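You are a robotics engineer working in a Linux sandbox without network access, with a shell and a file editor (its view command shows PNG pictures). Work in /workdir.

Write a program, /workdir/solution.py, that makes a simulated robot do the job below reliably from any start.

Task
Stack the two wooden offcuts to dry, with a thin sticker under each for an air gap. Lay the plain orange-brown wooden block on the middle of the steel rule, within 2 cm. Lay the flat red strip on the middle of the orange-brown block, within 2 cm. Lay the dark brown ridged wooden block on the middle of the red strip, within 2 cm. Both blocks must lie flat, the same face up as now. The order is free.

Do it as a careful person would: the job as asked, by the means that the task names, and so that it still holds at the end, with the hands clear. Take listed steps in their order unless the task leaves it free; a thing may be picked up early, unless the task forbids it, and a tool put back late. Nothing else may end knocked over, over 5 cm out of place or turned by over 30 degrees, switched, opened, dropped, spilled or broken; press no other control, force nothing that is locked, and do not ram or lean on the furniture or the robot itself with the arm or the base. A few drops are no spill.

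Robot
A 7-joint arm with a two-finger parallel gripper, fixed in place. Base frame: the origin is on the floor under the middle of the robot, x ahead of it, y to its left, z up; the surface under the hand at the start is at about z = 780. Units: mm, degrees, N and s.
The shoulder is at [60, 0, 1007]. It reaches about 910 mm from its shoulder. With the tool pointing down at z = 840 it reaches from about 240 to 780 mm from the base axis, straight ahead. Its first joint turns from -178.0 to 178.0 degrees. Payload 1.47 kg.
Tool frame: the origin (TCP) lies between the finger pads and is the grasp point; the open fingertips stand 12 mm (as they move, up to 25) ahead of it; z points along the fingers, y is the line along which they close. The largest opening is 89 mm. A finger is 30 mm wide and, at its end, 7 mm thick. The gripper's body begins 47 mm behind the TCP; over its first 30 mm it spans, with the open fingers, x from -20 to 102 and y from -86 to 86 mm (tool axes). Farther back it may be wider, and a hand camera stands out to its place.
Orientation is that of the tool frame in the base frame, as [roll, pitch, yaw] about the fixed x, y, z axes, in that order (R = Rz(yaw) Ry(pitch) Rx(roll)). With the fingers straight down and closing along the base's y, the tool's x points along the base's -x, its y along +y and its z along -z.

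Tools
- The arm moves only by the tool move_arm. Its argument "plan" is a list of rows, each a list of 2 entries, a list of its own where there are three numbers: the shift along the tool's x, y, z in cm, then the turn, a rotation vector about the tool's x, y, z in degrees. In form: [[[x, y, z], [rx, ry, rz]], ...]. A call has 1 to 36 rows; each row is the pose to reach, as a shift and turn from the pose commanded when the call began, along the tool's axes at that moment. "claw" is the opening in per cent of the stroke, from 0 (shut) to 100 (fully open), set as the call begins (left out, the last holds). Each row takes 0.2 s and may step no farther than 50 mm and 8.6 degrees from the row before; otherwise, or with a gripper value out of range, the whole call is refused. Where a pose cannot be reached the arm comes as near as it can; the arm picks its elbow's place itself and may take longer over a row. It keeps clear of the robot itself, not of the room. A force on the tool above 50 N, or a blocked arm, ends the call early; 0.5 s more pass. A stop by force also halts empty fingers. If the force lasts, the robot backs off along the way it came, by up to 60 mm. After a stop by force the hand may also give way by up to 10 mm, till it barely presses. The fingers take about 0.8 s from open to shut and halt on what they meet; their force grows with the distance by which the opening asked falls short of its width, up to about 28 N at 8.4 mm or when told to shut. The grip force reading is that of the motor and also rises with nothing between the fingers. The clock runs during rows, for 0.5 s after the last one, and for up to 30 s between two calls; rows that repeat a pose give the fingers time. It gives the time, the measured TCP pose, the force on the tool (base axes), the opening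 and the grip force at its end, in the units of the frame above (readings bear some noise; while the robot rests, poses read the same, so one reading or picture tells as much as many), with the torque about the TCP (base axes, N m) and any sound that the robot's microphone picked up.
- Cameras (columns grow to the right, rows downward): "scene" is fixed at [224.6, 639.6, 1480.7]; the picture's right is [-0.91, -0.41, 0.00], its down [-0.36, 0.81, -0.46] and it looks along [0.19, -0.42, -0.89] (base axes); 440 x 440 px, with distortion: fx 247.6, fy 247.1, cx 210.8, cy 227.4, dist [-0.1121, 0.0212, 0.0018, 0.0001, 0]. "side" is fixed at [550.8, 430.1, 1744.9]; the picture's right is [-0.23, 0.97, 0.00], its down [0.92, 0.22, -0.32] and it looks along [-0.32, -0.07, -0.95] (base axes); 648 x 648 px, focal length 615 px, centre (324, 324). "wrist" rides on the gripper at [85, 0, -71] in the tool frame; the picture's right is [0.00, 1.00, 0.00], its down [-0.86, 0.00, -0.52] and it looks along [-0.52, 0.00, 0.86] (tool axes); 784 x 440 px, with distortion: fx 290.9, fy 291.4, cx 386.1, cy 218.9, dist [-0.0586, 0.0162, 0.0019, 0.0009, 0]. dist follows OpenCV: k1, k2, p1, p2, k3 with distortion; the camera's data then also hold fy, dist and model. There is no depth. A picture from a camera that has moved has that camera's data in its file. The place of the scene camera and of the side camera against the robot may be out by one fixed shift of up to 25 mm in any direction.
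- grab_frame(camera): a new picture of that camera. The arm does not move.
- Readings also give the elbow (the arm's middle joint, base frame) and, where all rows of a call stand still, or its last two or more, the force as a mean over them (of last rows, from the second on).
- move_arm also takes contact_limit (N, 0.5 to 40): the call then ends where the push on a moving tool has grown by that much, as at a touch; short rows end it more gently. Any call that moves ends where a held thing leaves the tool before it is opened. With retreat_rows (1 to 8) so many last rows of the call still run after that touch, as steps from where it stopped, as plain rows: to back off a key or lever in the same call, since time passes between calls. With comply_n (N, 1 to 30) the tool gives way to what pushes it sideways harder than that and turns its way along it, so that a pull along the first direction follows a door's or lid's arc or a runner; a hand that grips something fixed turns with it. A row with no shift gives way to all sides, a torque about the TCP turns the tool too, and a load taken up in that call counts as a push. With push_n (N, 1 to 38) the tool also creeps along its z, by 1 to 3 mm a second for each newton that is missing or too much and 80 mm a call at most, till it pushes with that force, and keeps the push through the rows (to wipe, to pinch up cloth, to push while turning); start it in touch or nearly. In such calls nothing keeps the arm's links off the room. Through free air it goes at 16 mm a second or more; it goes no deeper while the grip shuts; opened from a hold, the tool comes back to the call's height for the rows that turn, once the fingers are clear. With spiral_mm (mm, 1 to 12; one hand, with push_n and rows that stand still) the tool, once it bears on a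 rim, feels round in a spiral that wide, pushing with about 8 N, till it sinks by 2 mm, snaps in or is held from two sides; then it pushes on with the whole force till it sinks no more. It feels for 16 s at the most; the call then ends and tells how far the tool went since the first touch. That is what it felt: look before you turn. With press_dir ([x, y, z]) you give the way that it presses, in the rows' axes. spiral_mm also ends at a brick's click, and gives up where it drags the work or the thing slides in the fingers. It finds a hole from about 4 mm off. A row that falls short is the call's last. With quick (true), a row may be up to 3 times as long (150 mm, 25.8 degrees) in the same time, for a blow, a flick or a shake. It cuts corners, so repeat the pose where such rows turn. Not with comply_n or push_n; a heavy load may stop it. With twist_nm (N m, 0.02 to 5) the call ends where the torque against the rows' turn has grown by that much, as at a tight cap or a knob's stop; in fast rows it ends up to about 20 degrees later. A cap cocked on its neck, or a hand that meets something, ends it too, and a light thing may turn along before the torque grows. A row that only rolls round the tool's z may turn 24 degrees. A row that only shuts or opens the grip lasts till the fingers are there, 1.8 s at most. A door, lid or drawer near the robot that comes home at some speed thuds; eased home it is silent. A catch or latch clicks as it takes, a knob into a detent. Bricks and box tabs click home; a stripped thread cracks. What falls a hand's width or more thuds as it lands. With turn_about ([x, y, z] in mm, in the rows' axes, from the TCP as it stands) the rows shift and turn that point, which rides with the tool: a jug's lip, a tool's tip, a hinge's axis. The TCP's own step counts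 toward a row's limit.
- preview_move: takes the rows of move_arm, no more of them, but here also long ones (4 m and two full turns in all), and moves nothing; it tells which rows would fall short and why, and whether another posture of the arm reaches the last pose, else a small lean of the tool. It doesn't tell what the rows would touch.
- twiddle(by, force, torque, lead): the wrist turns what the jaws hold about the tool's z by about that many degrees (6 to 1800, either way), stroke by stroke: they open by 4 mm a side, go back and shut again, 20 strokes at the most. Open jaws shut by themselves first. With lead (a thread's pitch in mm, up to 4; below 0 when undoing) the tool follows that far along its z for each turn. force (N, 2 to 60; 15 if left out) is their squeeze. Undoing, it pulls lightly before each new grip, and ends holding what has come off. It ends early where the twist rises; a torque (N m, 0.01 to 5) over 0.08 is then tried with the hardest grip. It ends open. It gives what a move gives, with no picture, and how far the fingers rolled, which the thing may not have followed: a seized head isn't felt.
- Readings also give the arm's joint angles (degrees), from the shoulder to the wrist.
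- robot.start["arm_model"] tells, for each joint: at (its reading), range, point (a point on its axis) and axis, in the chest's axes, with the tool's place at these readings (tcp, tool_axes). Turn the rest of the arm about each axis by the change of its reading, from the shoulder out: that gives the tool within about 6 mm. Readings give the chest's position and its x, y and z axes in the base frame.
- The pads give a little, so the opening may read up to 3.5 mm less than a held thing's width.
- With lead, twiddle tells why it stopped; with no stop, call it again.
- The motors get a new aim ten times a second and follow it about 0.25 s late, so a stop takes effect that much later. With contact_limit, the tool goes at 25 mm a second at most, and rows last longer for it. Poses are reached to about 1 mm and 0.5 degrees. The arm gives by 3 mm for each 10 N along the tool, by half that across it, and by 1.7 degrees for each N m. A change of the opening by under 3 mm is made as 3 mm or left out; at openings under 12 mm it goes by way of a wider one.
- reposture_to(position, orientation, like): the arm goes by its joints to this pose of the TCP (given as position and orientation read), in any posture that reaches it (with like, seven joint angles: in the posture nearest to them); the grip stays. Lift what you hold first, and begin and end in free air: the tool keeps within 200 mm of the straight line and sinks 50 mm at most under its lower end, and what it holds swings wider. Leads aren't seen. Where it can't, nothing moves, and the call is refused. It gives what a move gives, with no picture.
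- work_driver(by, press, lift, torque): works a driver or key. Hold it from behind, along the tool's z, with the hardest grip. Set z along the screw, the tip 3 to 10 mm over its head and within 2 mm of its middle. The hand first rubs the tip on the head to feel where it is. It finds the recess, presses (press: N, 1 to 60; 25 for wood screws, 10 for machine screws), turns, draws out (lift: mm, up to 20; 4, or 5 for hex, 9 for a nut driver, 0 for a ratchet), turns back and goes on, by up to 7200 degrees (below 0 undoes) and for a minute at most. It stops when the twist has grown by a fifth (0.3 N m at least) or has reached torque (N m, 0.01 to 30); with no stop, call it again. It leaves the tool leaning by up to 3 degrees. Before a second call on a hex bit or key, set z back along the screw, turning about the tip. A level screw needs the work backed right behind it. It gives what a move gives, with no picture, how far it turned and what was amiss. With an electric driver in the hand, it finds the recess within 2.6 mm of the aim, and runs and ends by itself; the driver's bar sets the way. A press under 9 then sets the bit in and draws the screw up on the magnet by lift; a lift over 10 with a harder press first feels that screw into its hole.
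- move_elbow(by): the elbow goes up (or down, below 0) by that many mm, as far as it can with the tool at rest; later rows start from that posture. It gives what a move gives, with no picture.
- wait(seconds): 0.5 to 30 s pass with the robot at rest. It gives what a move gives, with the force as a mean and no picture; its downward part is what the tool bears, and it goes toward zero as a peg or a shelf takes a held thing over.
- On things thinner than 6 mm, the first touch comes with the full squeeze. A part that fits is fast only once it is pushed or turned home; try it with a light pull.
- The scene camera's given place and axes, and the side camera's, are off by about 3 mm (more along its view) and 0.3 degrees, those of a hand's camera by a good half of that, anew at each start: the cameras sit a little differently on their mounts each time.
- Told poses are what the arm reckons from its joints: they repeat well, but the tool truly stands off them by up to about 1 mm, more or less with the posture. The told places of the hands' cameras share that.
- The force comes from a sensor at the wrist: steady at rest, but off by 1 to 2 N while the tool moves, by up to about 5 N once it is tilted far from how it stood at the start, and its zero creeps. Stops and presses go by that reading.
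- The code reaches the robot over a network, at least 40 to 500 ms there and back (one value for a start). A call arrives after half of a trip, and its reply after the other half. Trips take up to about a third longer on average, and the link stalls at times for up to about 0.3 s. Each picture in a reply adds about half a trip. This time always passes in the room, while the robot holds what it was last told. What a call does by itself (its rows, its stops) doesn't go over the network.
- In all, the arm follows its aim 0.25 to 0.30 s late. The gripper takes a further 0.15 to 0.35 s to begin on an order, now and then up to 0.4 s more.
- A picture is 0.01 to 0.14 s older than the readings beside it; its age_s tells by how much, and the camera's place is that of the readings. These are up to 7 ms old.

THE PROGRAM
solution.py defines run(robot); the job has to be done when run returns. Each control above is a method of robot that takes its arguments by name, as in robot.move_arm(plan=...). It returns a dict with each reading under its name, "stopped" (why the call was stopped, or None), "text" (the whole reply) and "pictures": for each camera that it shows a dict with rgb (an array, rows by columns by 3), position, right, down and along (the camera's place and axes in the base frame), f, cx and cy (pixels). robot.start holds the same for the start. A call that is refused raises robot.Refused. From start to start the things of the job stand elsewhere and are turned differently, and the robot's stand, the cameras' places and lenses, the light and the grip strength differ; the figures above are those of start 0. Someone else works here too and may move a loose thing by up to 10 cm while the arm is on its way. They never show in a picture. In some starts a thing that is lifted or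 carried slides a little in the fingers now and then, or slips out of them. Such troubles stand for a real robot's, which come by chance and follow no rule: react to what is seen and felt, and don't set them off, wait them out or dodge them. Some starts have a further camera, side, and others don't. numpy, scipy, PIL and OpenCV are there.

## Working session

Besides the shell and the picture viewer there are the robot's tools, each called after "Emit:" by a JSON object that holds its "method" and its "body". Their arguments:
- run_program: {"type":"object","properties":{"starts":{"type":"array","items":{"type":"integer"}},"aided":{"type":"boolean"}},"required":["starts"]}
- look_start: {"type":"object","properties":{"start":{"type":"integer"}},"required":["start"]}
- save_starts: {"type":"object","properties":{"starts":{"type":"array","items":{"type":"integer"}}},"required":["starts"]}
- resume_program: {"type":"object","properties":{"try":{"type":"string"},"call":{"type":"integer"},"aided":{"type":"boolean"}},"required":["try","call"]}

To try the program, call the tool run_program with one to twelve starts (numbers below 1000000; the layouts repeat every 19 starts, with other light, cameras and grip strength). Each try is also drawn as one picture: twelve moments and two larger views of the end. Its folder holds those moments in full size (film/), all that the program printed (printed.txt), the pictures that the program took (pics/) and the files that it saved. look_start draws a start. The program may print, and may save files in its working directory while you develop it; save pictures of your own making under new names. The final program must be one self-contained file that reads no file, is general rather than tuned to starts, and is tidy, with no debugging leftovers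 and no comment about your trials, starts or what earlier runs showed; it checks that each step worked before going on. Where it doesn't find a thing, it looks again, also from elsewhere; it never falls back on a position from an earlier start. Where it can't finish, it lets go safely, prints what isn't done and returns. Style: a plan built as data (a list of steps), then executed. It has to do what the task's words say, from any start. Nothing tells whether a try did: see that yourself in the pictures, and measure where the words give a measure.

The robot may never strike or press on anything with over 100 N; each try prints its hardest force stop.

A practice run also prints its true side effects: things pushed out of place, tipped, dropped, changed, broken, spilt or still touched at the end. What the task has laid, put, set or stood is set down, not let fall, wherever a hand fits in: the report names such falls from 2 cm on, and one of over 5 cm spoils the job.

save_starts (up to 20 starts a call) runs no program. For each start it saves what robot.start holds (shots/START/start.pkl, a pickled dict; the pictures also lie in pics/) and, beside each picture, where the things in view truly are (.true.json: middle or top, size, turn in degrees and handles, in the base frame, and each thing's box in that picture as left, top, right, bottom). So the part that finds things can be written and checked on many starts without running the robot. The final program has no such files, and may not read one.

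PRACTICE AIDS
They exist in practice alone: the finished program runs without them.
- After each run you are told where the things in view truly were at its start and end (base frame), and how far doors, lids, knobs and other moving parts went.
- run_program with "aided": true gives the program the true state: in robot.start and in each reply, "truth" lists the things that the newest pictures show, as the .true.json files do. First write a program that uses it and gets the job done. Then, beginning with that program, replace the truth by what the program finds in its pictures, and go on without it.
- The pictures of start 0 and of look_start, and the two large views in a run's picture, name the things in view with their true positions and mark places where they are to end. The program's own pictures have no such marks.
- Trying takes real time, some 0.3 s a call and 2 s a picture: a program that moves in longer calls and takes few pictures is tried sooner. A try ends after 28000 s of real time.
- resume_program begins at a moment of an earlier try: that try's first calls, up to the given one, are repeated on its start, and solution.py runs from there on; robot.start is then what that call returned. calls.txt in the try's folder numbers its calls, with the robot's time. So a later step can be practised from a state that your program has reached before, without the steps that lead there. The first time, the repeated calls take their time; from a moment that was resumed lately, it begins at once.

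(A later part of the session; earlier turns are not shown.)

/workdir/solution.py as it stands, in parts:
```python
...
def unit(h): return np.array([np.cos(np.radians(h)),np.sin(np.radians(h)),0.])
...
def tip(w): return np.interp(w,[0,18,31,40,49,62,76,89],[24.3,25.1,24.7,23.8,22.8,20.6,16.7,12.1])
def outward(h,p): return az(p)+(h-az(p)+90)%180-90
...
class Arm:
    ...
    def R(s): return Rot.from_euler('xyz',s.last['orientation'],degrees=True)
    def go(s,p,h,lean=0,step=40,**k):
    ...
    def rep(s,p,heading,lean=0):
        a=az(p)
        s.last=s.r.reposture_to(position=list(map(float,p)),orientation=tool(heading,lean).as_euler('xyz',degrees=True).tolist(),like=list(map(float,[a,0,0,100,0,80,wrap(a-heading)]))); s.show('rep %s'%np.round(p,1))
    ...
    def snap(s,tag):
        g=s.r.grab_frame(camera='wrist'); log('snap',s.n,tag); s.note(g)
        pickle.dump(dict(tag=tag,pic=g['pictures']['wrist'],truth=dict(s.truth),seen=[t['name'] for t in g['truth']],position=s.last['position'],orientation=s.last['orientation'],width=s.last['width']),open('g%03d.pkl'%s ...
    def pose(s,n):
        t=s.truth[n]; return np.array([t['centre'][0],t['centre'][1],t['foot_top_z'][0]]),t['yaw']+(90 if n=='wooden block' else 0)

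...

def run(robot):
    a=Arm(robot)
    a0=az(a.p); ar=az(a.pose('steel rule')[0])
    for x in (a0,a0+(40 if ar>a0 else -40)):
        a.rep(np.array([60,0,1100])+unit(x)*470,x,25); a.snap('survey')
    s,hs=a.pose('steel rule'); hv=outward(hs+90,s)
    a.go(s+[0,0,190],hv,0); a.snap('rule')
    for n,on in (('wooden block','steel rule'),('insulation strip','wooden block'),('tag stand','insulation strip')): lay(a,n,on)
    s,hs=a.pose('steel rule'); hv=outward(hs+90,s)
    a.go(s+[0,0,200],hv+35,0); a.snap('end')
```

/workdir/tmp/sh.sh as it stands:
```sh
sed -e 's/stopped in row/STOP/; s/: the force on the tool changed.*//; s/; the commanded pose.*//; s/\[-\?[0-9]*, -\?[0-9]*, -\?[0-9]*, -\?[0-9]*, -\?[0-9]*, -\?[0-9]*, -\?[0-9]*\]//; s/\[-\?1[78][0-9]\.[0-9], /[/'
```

```bash
cd /workdir; cat > tmp/slides.py <<'EOF'
import sys,glob,pickle,numpy as np,re
from scipy.spatial.transform import Rotation as Rot
for d in sorted(glob.glob('runs/00[45]_*'),key=lambda x:int(x.split('start')[1])):
    out=[]
    for f in sorted(glob.glob(d+'/g*.pkl')):
        g=pickle.load(open(f,'rb')); k,*n=g['tag'].split(' '); n=' '.join(n)
        if k in('held','support','above'):
            t=g['truth'][n]; R=Rot.from_euler('xyz',g['orientation'],degrees=True); v=R.inv().apply(np.array(t['centre'])-g['position'])
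            if k=='held': out.append('| '+n.split()[-1])
            out.append('X' if g['width']<25 or (n[0]!='i' and g['width']<50) else '(%.0f,%.0f,t%d)'%(v[0],v[2],t['tilt']))
    print(d.split('start')[1],' '.join(out))
EOF
python3 tmp/slides.py; grep -B8 -A3 'grip 0 .*w 0.0 ' runs/005_start10/log.txt | sh tmp/sh.sh | cut -c1-250;  cat runs/005_start10/calls.txt | sed -n 8,16p
```

```text
0 | block (0,8,t1) (0,8,t0) (0,8,t0) | strip (0,24,t0) (0,24,t1) (0,24,t0) | stand (-0,11,t1) (-1,17,t1) (-1,16,t1)
1 | block (0,9,t0) (-1,9,t0) (-1,9,t0) | strip (-1,23,t0) (-1,23,t0) (-1,23,t0) | stand (-0,11,t0) (-1,11,t0) (-1,11,t0)
2 | block (0,8,t0) (1,8,t1) (1,9,t0) | strip (-0,24,t0) (-0,23,t0) (-0,23,t0) | stand (0,11,t1) (1,11,t0) (0,11,t0)
3 | block (1,9,t0) (2,9,t0) (2,9,t1) | strip (-1,23,t0) X | strip (-1,23,t180) (0,23,t180) (0,23,t180) | stand X | stand (1,11,t1) (-0,12,t0) (-0,11,t0)
4 | block X | block (-0,9,t1) (-1,15,t0) (0,16,t0) | strip (0,24,t1) (-0,24,t1) (-0,24,t0) | stand (-0,10,t0) (0,11,t0) (1,15,t1)
5 | block (-0,8,t0) (-0,8,t1) (0,8,t0) | strip (-0,23,t0) (0,23,t0) (-0,24,t1) | stand (-0,11,t0) (1,11,t0) (1,10,t0)
6 | block (0,8,t1) (0,9,t0) (0,8,t0) | strip (-1,23,t1) X | strip (-1,23,t0) (-1,23,t0) (-1,23,t1) | stand (-0,12,t0) (0,18,t1) (-0,18,t0)
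7 | block (1,9,t0) (0,9,t0) (-0,12,t0) | strip (-1,23,t0) (-0,24,t1) (-1,24,t0) | stand (-0,11,t1) (-1,18,t0) (-1,18,t0)
8 | block X | block (0,9,t1) (0,9,t0) (0,10,t0) | strip (-1,24,t0) (-0,24,t0) (-1,24,t0) | stand (0,11,t0) (-1,11,t1) (-1,12,t0)
9 | block (1,9,t0) (0,15,t0) (0,15,t0) | strip (-0,23,t0) X | strip (-1,3,t24) (-0,2,t24) (-0,3,t24) | stand (-1,17,t1) (-0,24,t0) (-0,23,t1)
10 | block X | block (0,9,t0) (0,9,t0) (-0,9,t0) | strip X | strip (-0,25,t0) (0,24,t1) X | strip (-1,24,t0) (0,24,t0) (0,25,t0) | stand (-0,11,t0) (0,11,t0) (0,11,t0)
11 | block (0,8,t1) (0,13,t0) (0,14,t1) | strip (-1,24,t1) (-1,24,t0) (-2,24,t1) | stand (1,11,t0) (1,10,t0) (1,11,t0)
12 | block X | block (0,9,t0) (-1,9,t0) (0,9,t0) | strip (1,24,t0) X | strip (-0,23,t3) X | strip (-1,24,t3) (-2,24,t2) (-2,23,t2) | stand (1,12,t0) (0,11,t0) (-0,12,t0)
13 | block (-1,9,t0) (-0,15,t0) (-0,15,t1) | strip (-1,24,t0) (0,23,t0) (-1,24,t1) | stand (-0,11,t0) (0,11,t0) (-1,10,t0)
14 | block (-1,9,t1) (-1,9,t0) (-0,9,t0) | strip (-1,24,t1) X | strip (0,23,t1) (0,24,t0) (0,23,t0) | stand (-0,16,t0) (-1,15,t0) (-1,15,t0)
16 | block (1,12,t0) (-0,12,t0) (1,12,t0) | strip (-1,23,t0) (-1,23,t0) (-1,23,t0) | stand (-2,11,t0) (-1,11,t0) (-1,11,t0)
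go [376. 312. 967.] 46 0 | 53.3 [375.7, 312.6, 967.6] [0.0, 46.1] F [-0.6, -0.1, -0.3] w 88.8 0.0  []
snap 9 laid wooden block
go [376. 313. 968.] 46 -0 | 55.0 [375.7, 312.6, 967.6] [0.1, 46.0] F [-0.4, -0.5, -0.3] w 88.8 0.1  []
go [625.  48. 863.] 45 0 | 58.0 [625.0, 47.7, 861.7] [0.0, 44.9] F [-0.3, -0.2, 0.0] w 88.8 0.0  []
snap 10 hover insulation strip
go [625.  48. 816.] 45 0 | 60.5 [624.5, 48.0, 815.8] [-0.1, 44.9] F [-0.1, -0.1, 0.3] w 45.9 0.0  []
    truth insulation strip [697.0, 5.0, 781.0] 22.0 0
go [625.  48. 800.] 45 0 | 63.4 [625.3, 47.8, 804.5] [0.2, 44.9] F [-0.3, -0.4, 0.6] w 45.9 0.1  ['STOP 11
grip 0 | 65.6 [624.8, 48.7, 805.3] [0.1, 45.4] F [-0.8, -0.2, 3.1] w 0.0 15.9  []
grip 46 | 67.2 [624.9, 47.8, 804.2] [0.3, 45.1] F [-1.2, -0.5, 1.5] w 45.5 0.1  []
go [625.  48. 900.] 45 -0 | 68.9 [624.2, 48.4, 900.3] [0.0, 45.1] F [-0.3, -0.4, -0.1] w 45.5 0.0  []
go [697.   5. 863.] 22 0 | 70.7 [696.9, 4.6, 861.9] [0.0, 22.2] F [-0.1, -0.4, 0.0] w 88.4 0.1  []
8 15.3 s move_arm
9 15.5 s grab_frame
10 17.1 s move_arm
11 19.8 s move_arm
12 22.0 s move_arm
13 23.5 s move_arm
14 23.8 s grab_frame
15 26.0 s move_arm
16 27.2 s move_arm
```

```bash
cd /workdir; cat > tmp/data.py <<'EOF'
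import glob,pickle,numpy as np,cv2
from scipy.spatial.transform import Rotation as Rot
DIM={'wooden block':(100,60,35),'tag stand':(90,60,30),'insulation strip':(100,30,3),'steel rule':(450,34,2)}
def tpose(t):
    T=np.eye(4); T[:3,:3]=Rot.from_euler('z',t['yaw']+(90 if t['name']=='wooden block' else 0),degrees=True).as_matrix()
    T[:3,3]=t['centre']; z=t['foot_top_z']; T[2,3]=(z[0]+z[1])/2-DIM[t['name']][2]/2
    return T
def proj(p,X):
    R=np.array([p['right'],p['down'],p['along']]); c=(X-p['position'])@R.T
    x,y=c[...,0]/c[...,2],c[...,1]/c[...,2]; k1,k2,p1,p2,k3=p.get('dist',[0]*5); r=x*x+y*y; d=1+k1*r+k2*r*r
    return np.stack([p['f']*(x*d+2*p1*x*y+p2*(r+2*x*x))+p['cx'],p.get('fy',p['f'])*(y*d+p1*(r+2*y*y)+2*p2*x*y)+p['cy']],-1)
def frames(pat='runs/00[45]_*/g*.pkl'):
    for f in sorted(glob.glob(pat)):
        g=pickle.load(open(f,'rb')); g['file']=f; yield g
EOF
cat > tmp/col.py <<'EOF'
import sys; sys.path.insert(0,'tmp')
from data import *
import collections
S=collections.defaultdict(list)
for g in frames():
    tag=g['tag']; p=g['pic']; im=cv2.GaussianBlur(p['rgb'],(0,0),1).astype(float)
    mx=im.max(2); ch=mx-im.min(2); m=(ch<0.25*mx)&(mx>25)&(mx<230)
    wb=np.median(im[m]/im[m].mean(1,keepdims=True),0)
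    S['wb',g['file'].split('/')[1][9:]].append(wb)
    im=im/wb
    for n in list(DIM)[:3]:
        if tag=='survey' or tag in('hover '+n,'held '+n,'above '+n):
            if tag!='survey' and tag.split()[0]!='hover' and g['width']<DIM[n][1]-3: continue
            L,W,H=DIM[n]; T=tpose(g['truth'][n])
            X=np.array([[x,y,(H if n!='tag stand' or abs(y)>20 else 8),1] for x in np.linspace(-.4,.4,12)*L for y in ([-24,-8,0,8,24] if W>40 else [-8,0,8])])@T.T
            u=np.round(proj(p,X[:,:3])).astype(int); ok=(u[:,0]>0)&(u[:,0]<784)&(u[:,1]>0)&(u[:,1]<(260 if tag=='survey' else 440))
            if ok.mean()<.9: continue
            u=u[ok]; c=im[u[:,1],u[:,0]]; a=c[:,0]-(c[:,1]+c[:,2])/2; b=.866*(c[:,1]-c[:,2])
            hue=np.degrees(np.arctan2(b,a)); C=np.hypot(a,b); sat=C/(c.max(1)+10)
            S[n,tag.split()[0]].append([*np.percentile(hue,[10,50,90]),*np.percentile(C,[5,50]),*(100*np.percentile(sat,[5,50])),np.median(c.max(1))])
np.set_printoptions(precision=2,suppress=True,linewidth=200)
for k,v in S.items():
    v=np.array(v)
    if k[0]=='wb': print(k[1],v.mean(0),v.std(0))
for k,v in sorted(S.items()):
    v=np.array(v)
    if k[0]!='wb': print(k,len(v),'min',v.min(0).round(),'max',v.max(0).round())
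EOF
python3 tmp/col.py; python3 - <<'EOF'
import sys; sys.path.insert(0,'tmp')
from data import *
ims=[]
for g in frames('runs/005_start[125]/g*.pkl'):
    if g['tag'] in('hover tag stand','held tag stand'):
        p=g['pic']; T=tpose(g['truth']['tag stand']); im=cv2.resize(np.clip(p['rgb'][:,:,::-1]*1.5,0,255).astype(np.uint8),None,fx=3,fy=3,interpolation=cv2.INTER_CUBIC)
        prof=[(-30,0),(30,0),(30,30),(18,30),(18,10),(-18,10),(-18,30),(-30,30)]
        for x in(-45,45):
            u=proj(p,(np.array([[x,y,z,1] for y,z in prof])@T.T)[:,:3])*3+1
            cv2.polylines(im,[np.round(u).astype(np.int32)],True,(0,255,0),1)
        im=im[300:900,880:1440] if g['tag'][1]=='o' else cv2.resize(im[480:1320,770:1550],(560,600))
        ims.append(im)
cv2.imwrite('tmp/a.png',np.vstack([np.hstack(ims[0::2]),np.hstack(ims[1::2])]))
EOF
```

```text
0 [1.03 0.99 0.98] [0.   0.   0.01]
11 [1.01 1.01 0.98] [0.01 0.   0.01]
16 [1.03 0.98 0.99] [0.01 0.   0.01]
4 [1.01 1.   1.  ] [0.   0.   0.01]
1 [0.97 0.99 1.03] [0.01 0.   0.01]
10 [0.99 0.99 1.01] [0.   0.   0.01]
12 [1. 1. 1.] [0.01 0.   0.01]
13 [0.96 1.   1.04] [0.01 0.   0.01]
14 [1.01 0.99 1.  ] [0.   0.   0.01]
2 [0.97 1.01 1.02] [0.01 0.   0.01]
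3 [0.97 1.02 1.01] [0.   0.   0.01]
5 [1.02 0.99 0.99] [0.01 0.   0.01]
6 [0.95 1.02 1.03] [0.01 0.   0.01]
7 [1.01 1.01 0.98] [0.01 0.   0.01]
8 [1.02 0.98 0.99] [0.   0.   0.01]
9 [1.02 0.99 0.99] [0.01 0.   0.01]
('insulation strip', 'above') 16 min [-0.  1.  2.  2. 61.  2. 41. 92.] max [  2.   3. 101.  75. 110.  64.  69. 213.]
('insulation strip', 'held') 23 min [-67.   0.   2.   1.  53.   2.  35.  80.] max [  2.   2.  77.  73. 107.  47.  57. 190.]
('insulation strip', 'hover') 25 min [  1.   1.   2.   2. 100.   4.  51. 134.] max [  2.   3.   3. 149. 160.  61.  71. 265.]
('insulation strip', 'survey') 16 min [ -0.  -0.   0. 107. 111.  43.  47. 197.] max [  3.   3.   4. 163. 169.  66.  68. 264.]
('tag stand', 'above') 16 min [13. 18. 20.  2. 13.  1. 11. 57.] max [ 20.  22.  24.  26.  36.  34.  40. 112.]
('tag stand', 'held') 16 min [15. 18. 21.  8. 14.  9. 15. 62.] max [ 18.  21.  23.  15.  26.  18.  27. 113.]
('tag stand', 'hover') 17 min [15. 19. 20. 13. 22. 15. 22. 87.] max [ 18.  20.  22.  22.  36.  24.  31. 134.]
('tag stand', 'survey') 24 min [13. 17. 19. 15. 22. 14. 23. 68.] max [ 21.  23.  24.  36.  49.  38.  42. 134.]
('wooden block', 'above') 16 min [22. 25. 27. 17. 35. 12. 26. 82.] max [ 25.  28.  31.  50.  67.  47.  52. 161.]
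('wooden block', 'held') 16 min [20. 24. 26. 10. 30.  9. 27. 98.] max [ 24.  27.  30.  30.  59.  29.  42. 169.]
('wooden block', 'hover') 21 min [ 23.  25.  29.  50.  63.  32.  39. 143.] max [ 25.  28.  32.  74.  92.  43.  46. 217.]
('wooden block', 'survey') 24 min [ 23.  27.  30.  63.  72.  36.  39. 134.] max [ 28.  31.  33.  98. 113.  51.  54. 217.]
```

View /workdir/tmp/a.png

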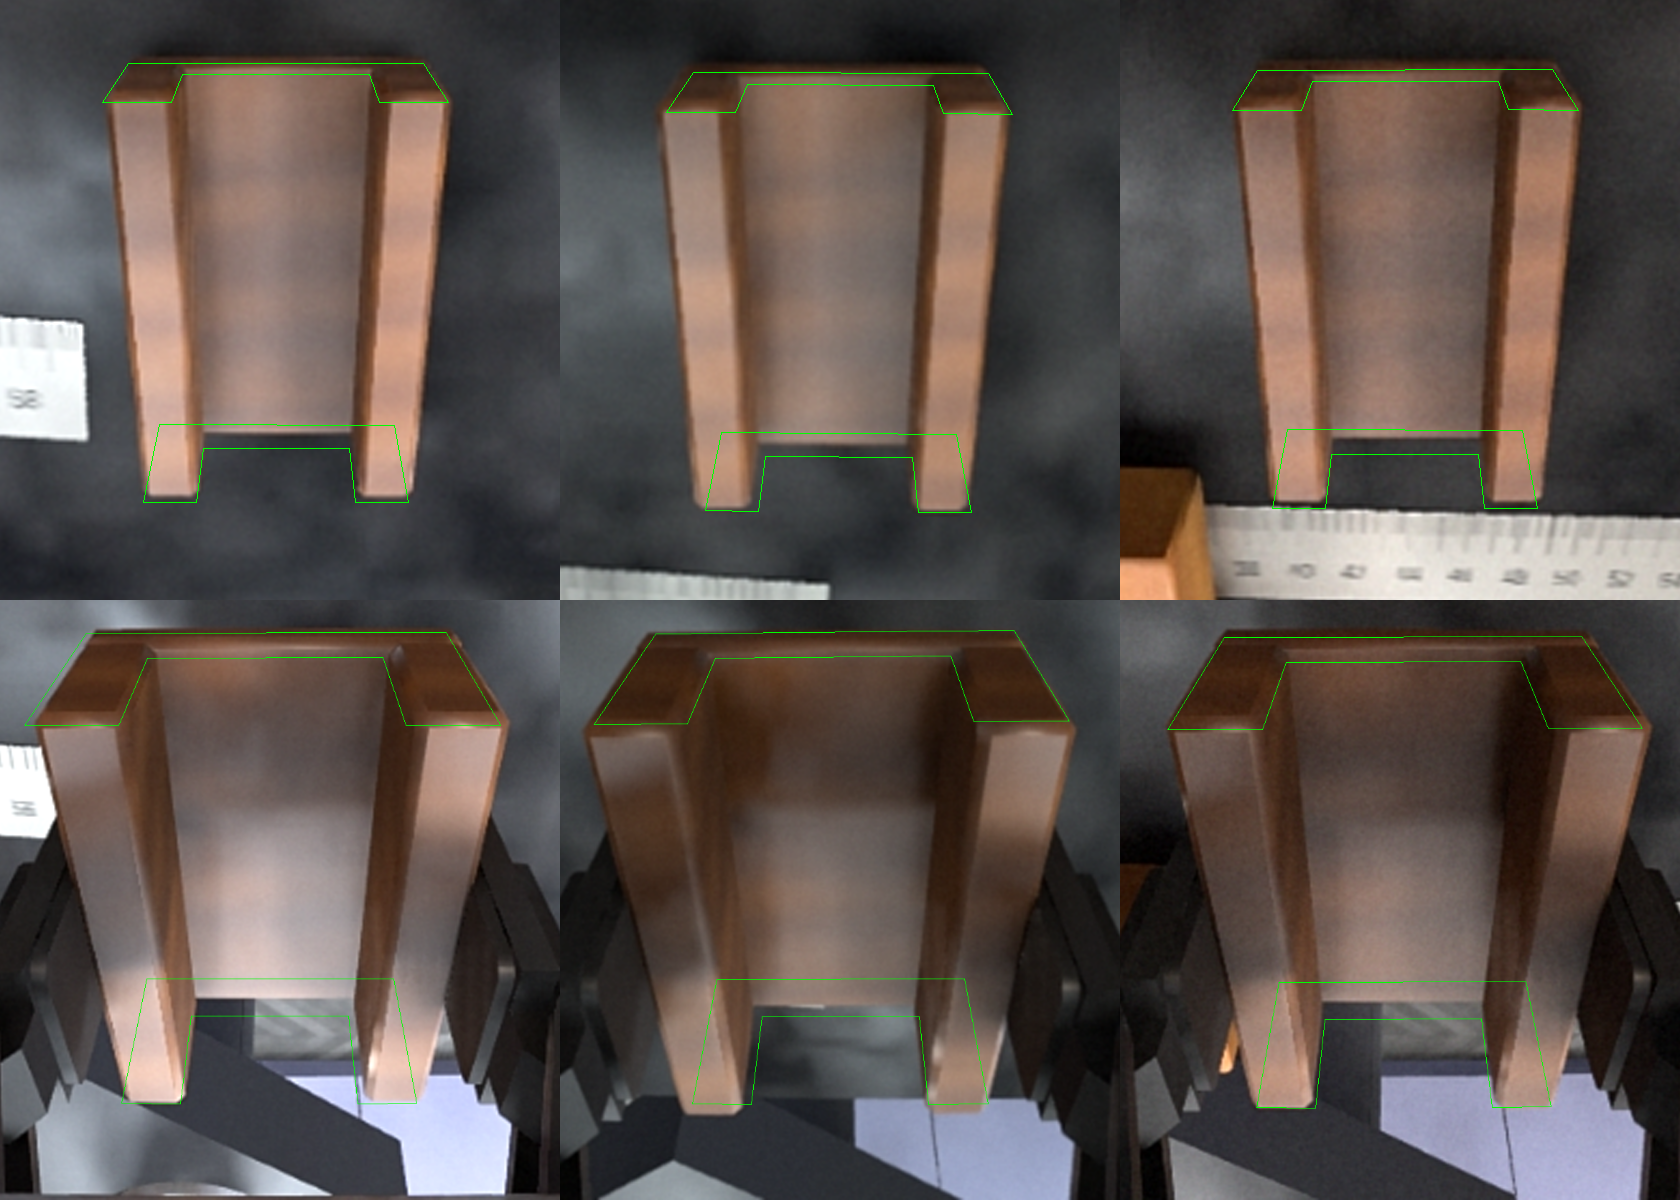

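```bash
cd /workdir; cp solution.py tmp/aided.py; python3 - <<'EOF'
s=open('tmp/aided.py').read()
s=s[:s.index('def run(robot)')]+'''
def run(robot):
    a=Arm(robot); n='wooden block'
    c,h=a.pose(n); h=outward(h,c)
    a.rep(c+[0,0,140],h,0); a.snap('x')
    for w in (66,38):
      for sgn,d in ((1,6),(-1,14),(1,20),(-1,26),(1,32)):
        c,h=a.pose(n); h=outward(h,c); v=unit(h+90)*sgn
        z=35-d+tip(w)
        a.go(c+v*(30+w/2+26)+[0,0,80],h,claw=w/.89); a.go(c+v*(30+w/2+26)+[0,0,z],h,step=10)
        a.go(c+v*(30+w/2+4)+[0,0,z],h,step=3); p=a.p; ww=a.last['width']
        a.go(p+v*5,h); a.go(a.p+[0,0,60],h)
        c2,_=a.pose(n); print(w,d,'thick %.1f'%((p-c2)@v-30-ww/2))
      a.snap('w')
'''
open('solution.py','w').write(s)
EOF
```

```text
(no output)
```

Emit:
{"method": "run_program", "body": {"starts": [14], "aided": true}}

```text
start 14: the program ran to its end; ended at 78 s after 54 calls; force stops 0; side effects: none; picture: runs/006_start14/film.png
truly, at the start (base frame, mm): wooden block middle [44.0, 666.0, 797.0], turned 45.0 degrees; steel rule middle [323.0, 484.0, 781.0], turned -49.0 degrees; insulation strip middle [684.0, 173.0, 781.0], turned 45.0 degrees; tag stand middle [522.0, 303.0, 795.0], turned 45.0 degrees
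truly, at the end (base frame, mm): wooden block middle [83.0, 704.0, 797.0], turned 43.0 degrees; steel rule middle [323.0, 484.0, 781.0], turned -49.0 degrees; insulation strip middle [684.0, 173.0, 781.0], turned 45.0 degrees; tag stand middle [522.0, 303.0, 795.0], turned 45.0 degrees; hand micrometer middle [116.0, 815.0, 788.0], turned 33.0 degrees; hand micrometer thimble middle [153.0, 866.0, 789.0], turned to -0.0 degrees (shut 0.0, open 360.0); marker pen middle [301.0, 672.0, 785.0], turned 42.0 degrees; test register middle [-27.0, 969.0, 810.0], turned 146.0 degrees; test register middle [-24.0, 969.0, 794.0], turned 148.0 degrees; conductor cutting middle [24.0, 1043.0, 784.0], turned -45.0 degrees; conductor cutting middle [84.0, 1044.0, 784.0], turned -44.0 degrees; conductor cutting middle [37.0, 1050.0, 784.0], turned -45.0 degrees; conductor cutting middle [51.0, 1057.0, 784.0], turned -45.0 degrees; conductor cutting middle [104.0, 1065.0, 784.0], turned -44.0 degrees; conductor cutting middle [76.0, 1073.0, 784.0], turned -44.0 degrees; conductor cutting middle [94.0, 1095.0, 784.0], turned -44.0 degrees
truly, parts that move: hand micrometer thimble turns from 0 (shut) to 360 (open) degrees: -0 at the start, -0 to -0 on the way, -0 at the end; register cupboard left door turns from 0 (shut) to 105 (open) degrees: 0 at the start, 0 to 0 on the way, 0 at the end; register cupboard key turns from 0 (shut) to 90 (open) degrees: -0 at the start, -0 to -0 on the way, -0 at the end
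66 6 thick 7.8
66 14 thick -4.1
66 20 thick 14.1
66 26 thick -7.8
66 32 thick 13.9
38 6 thick 6.8
38 14 thick -8.1
38 20 thick 14.0
38 26 thick -15.9
38 32 thick 13.9
```

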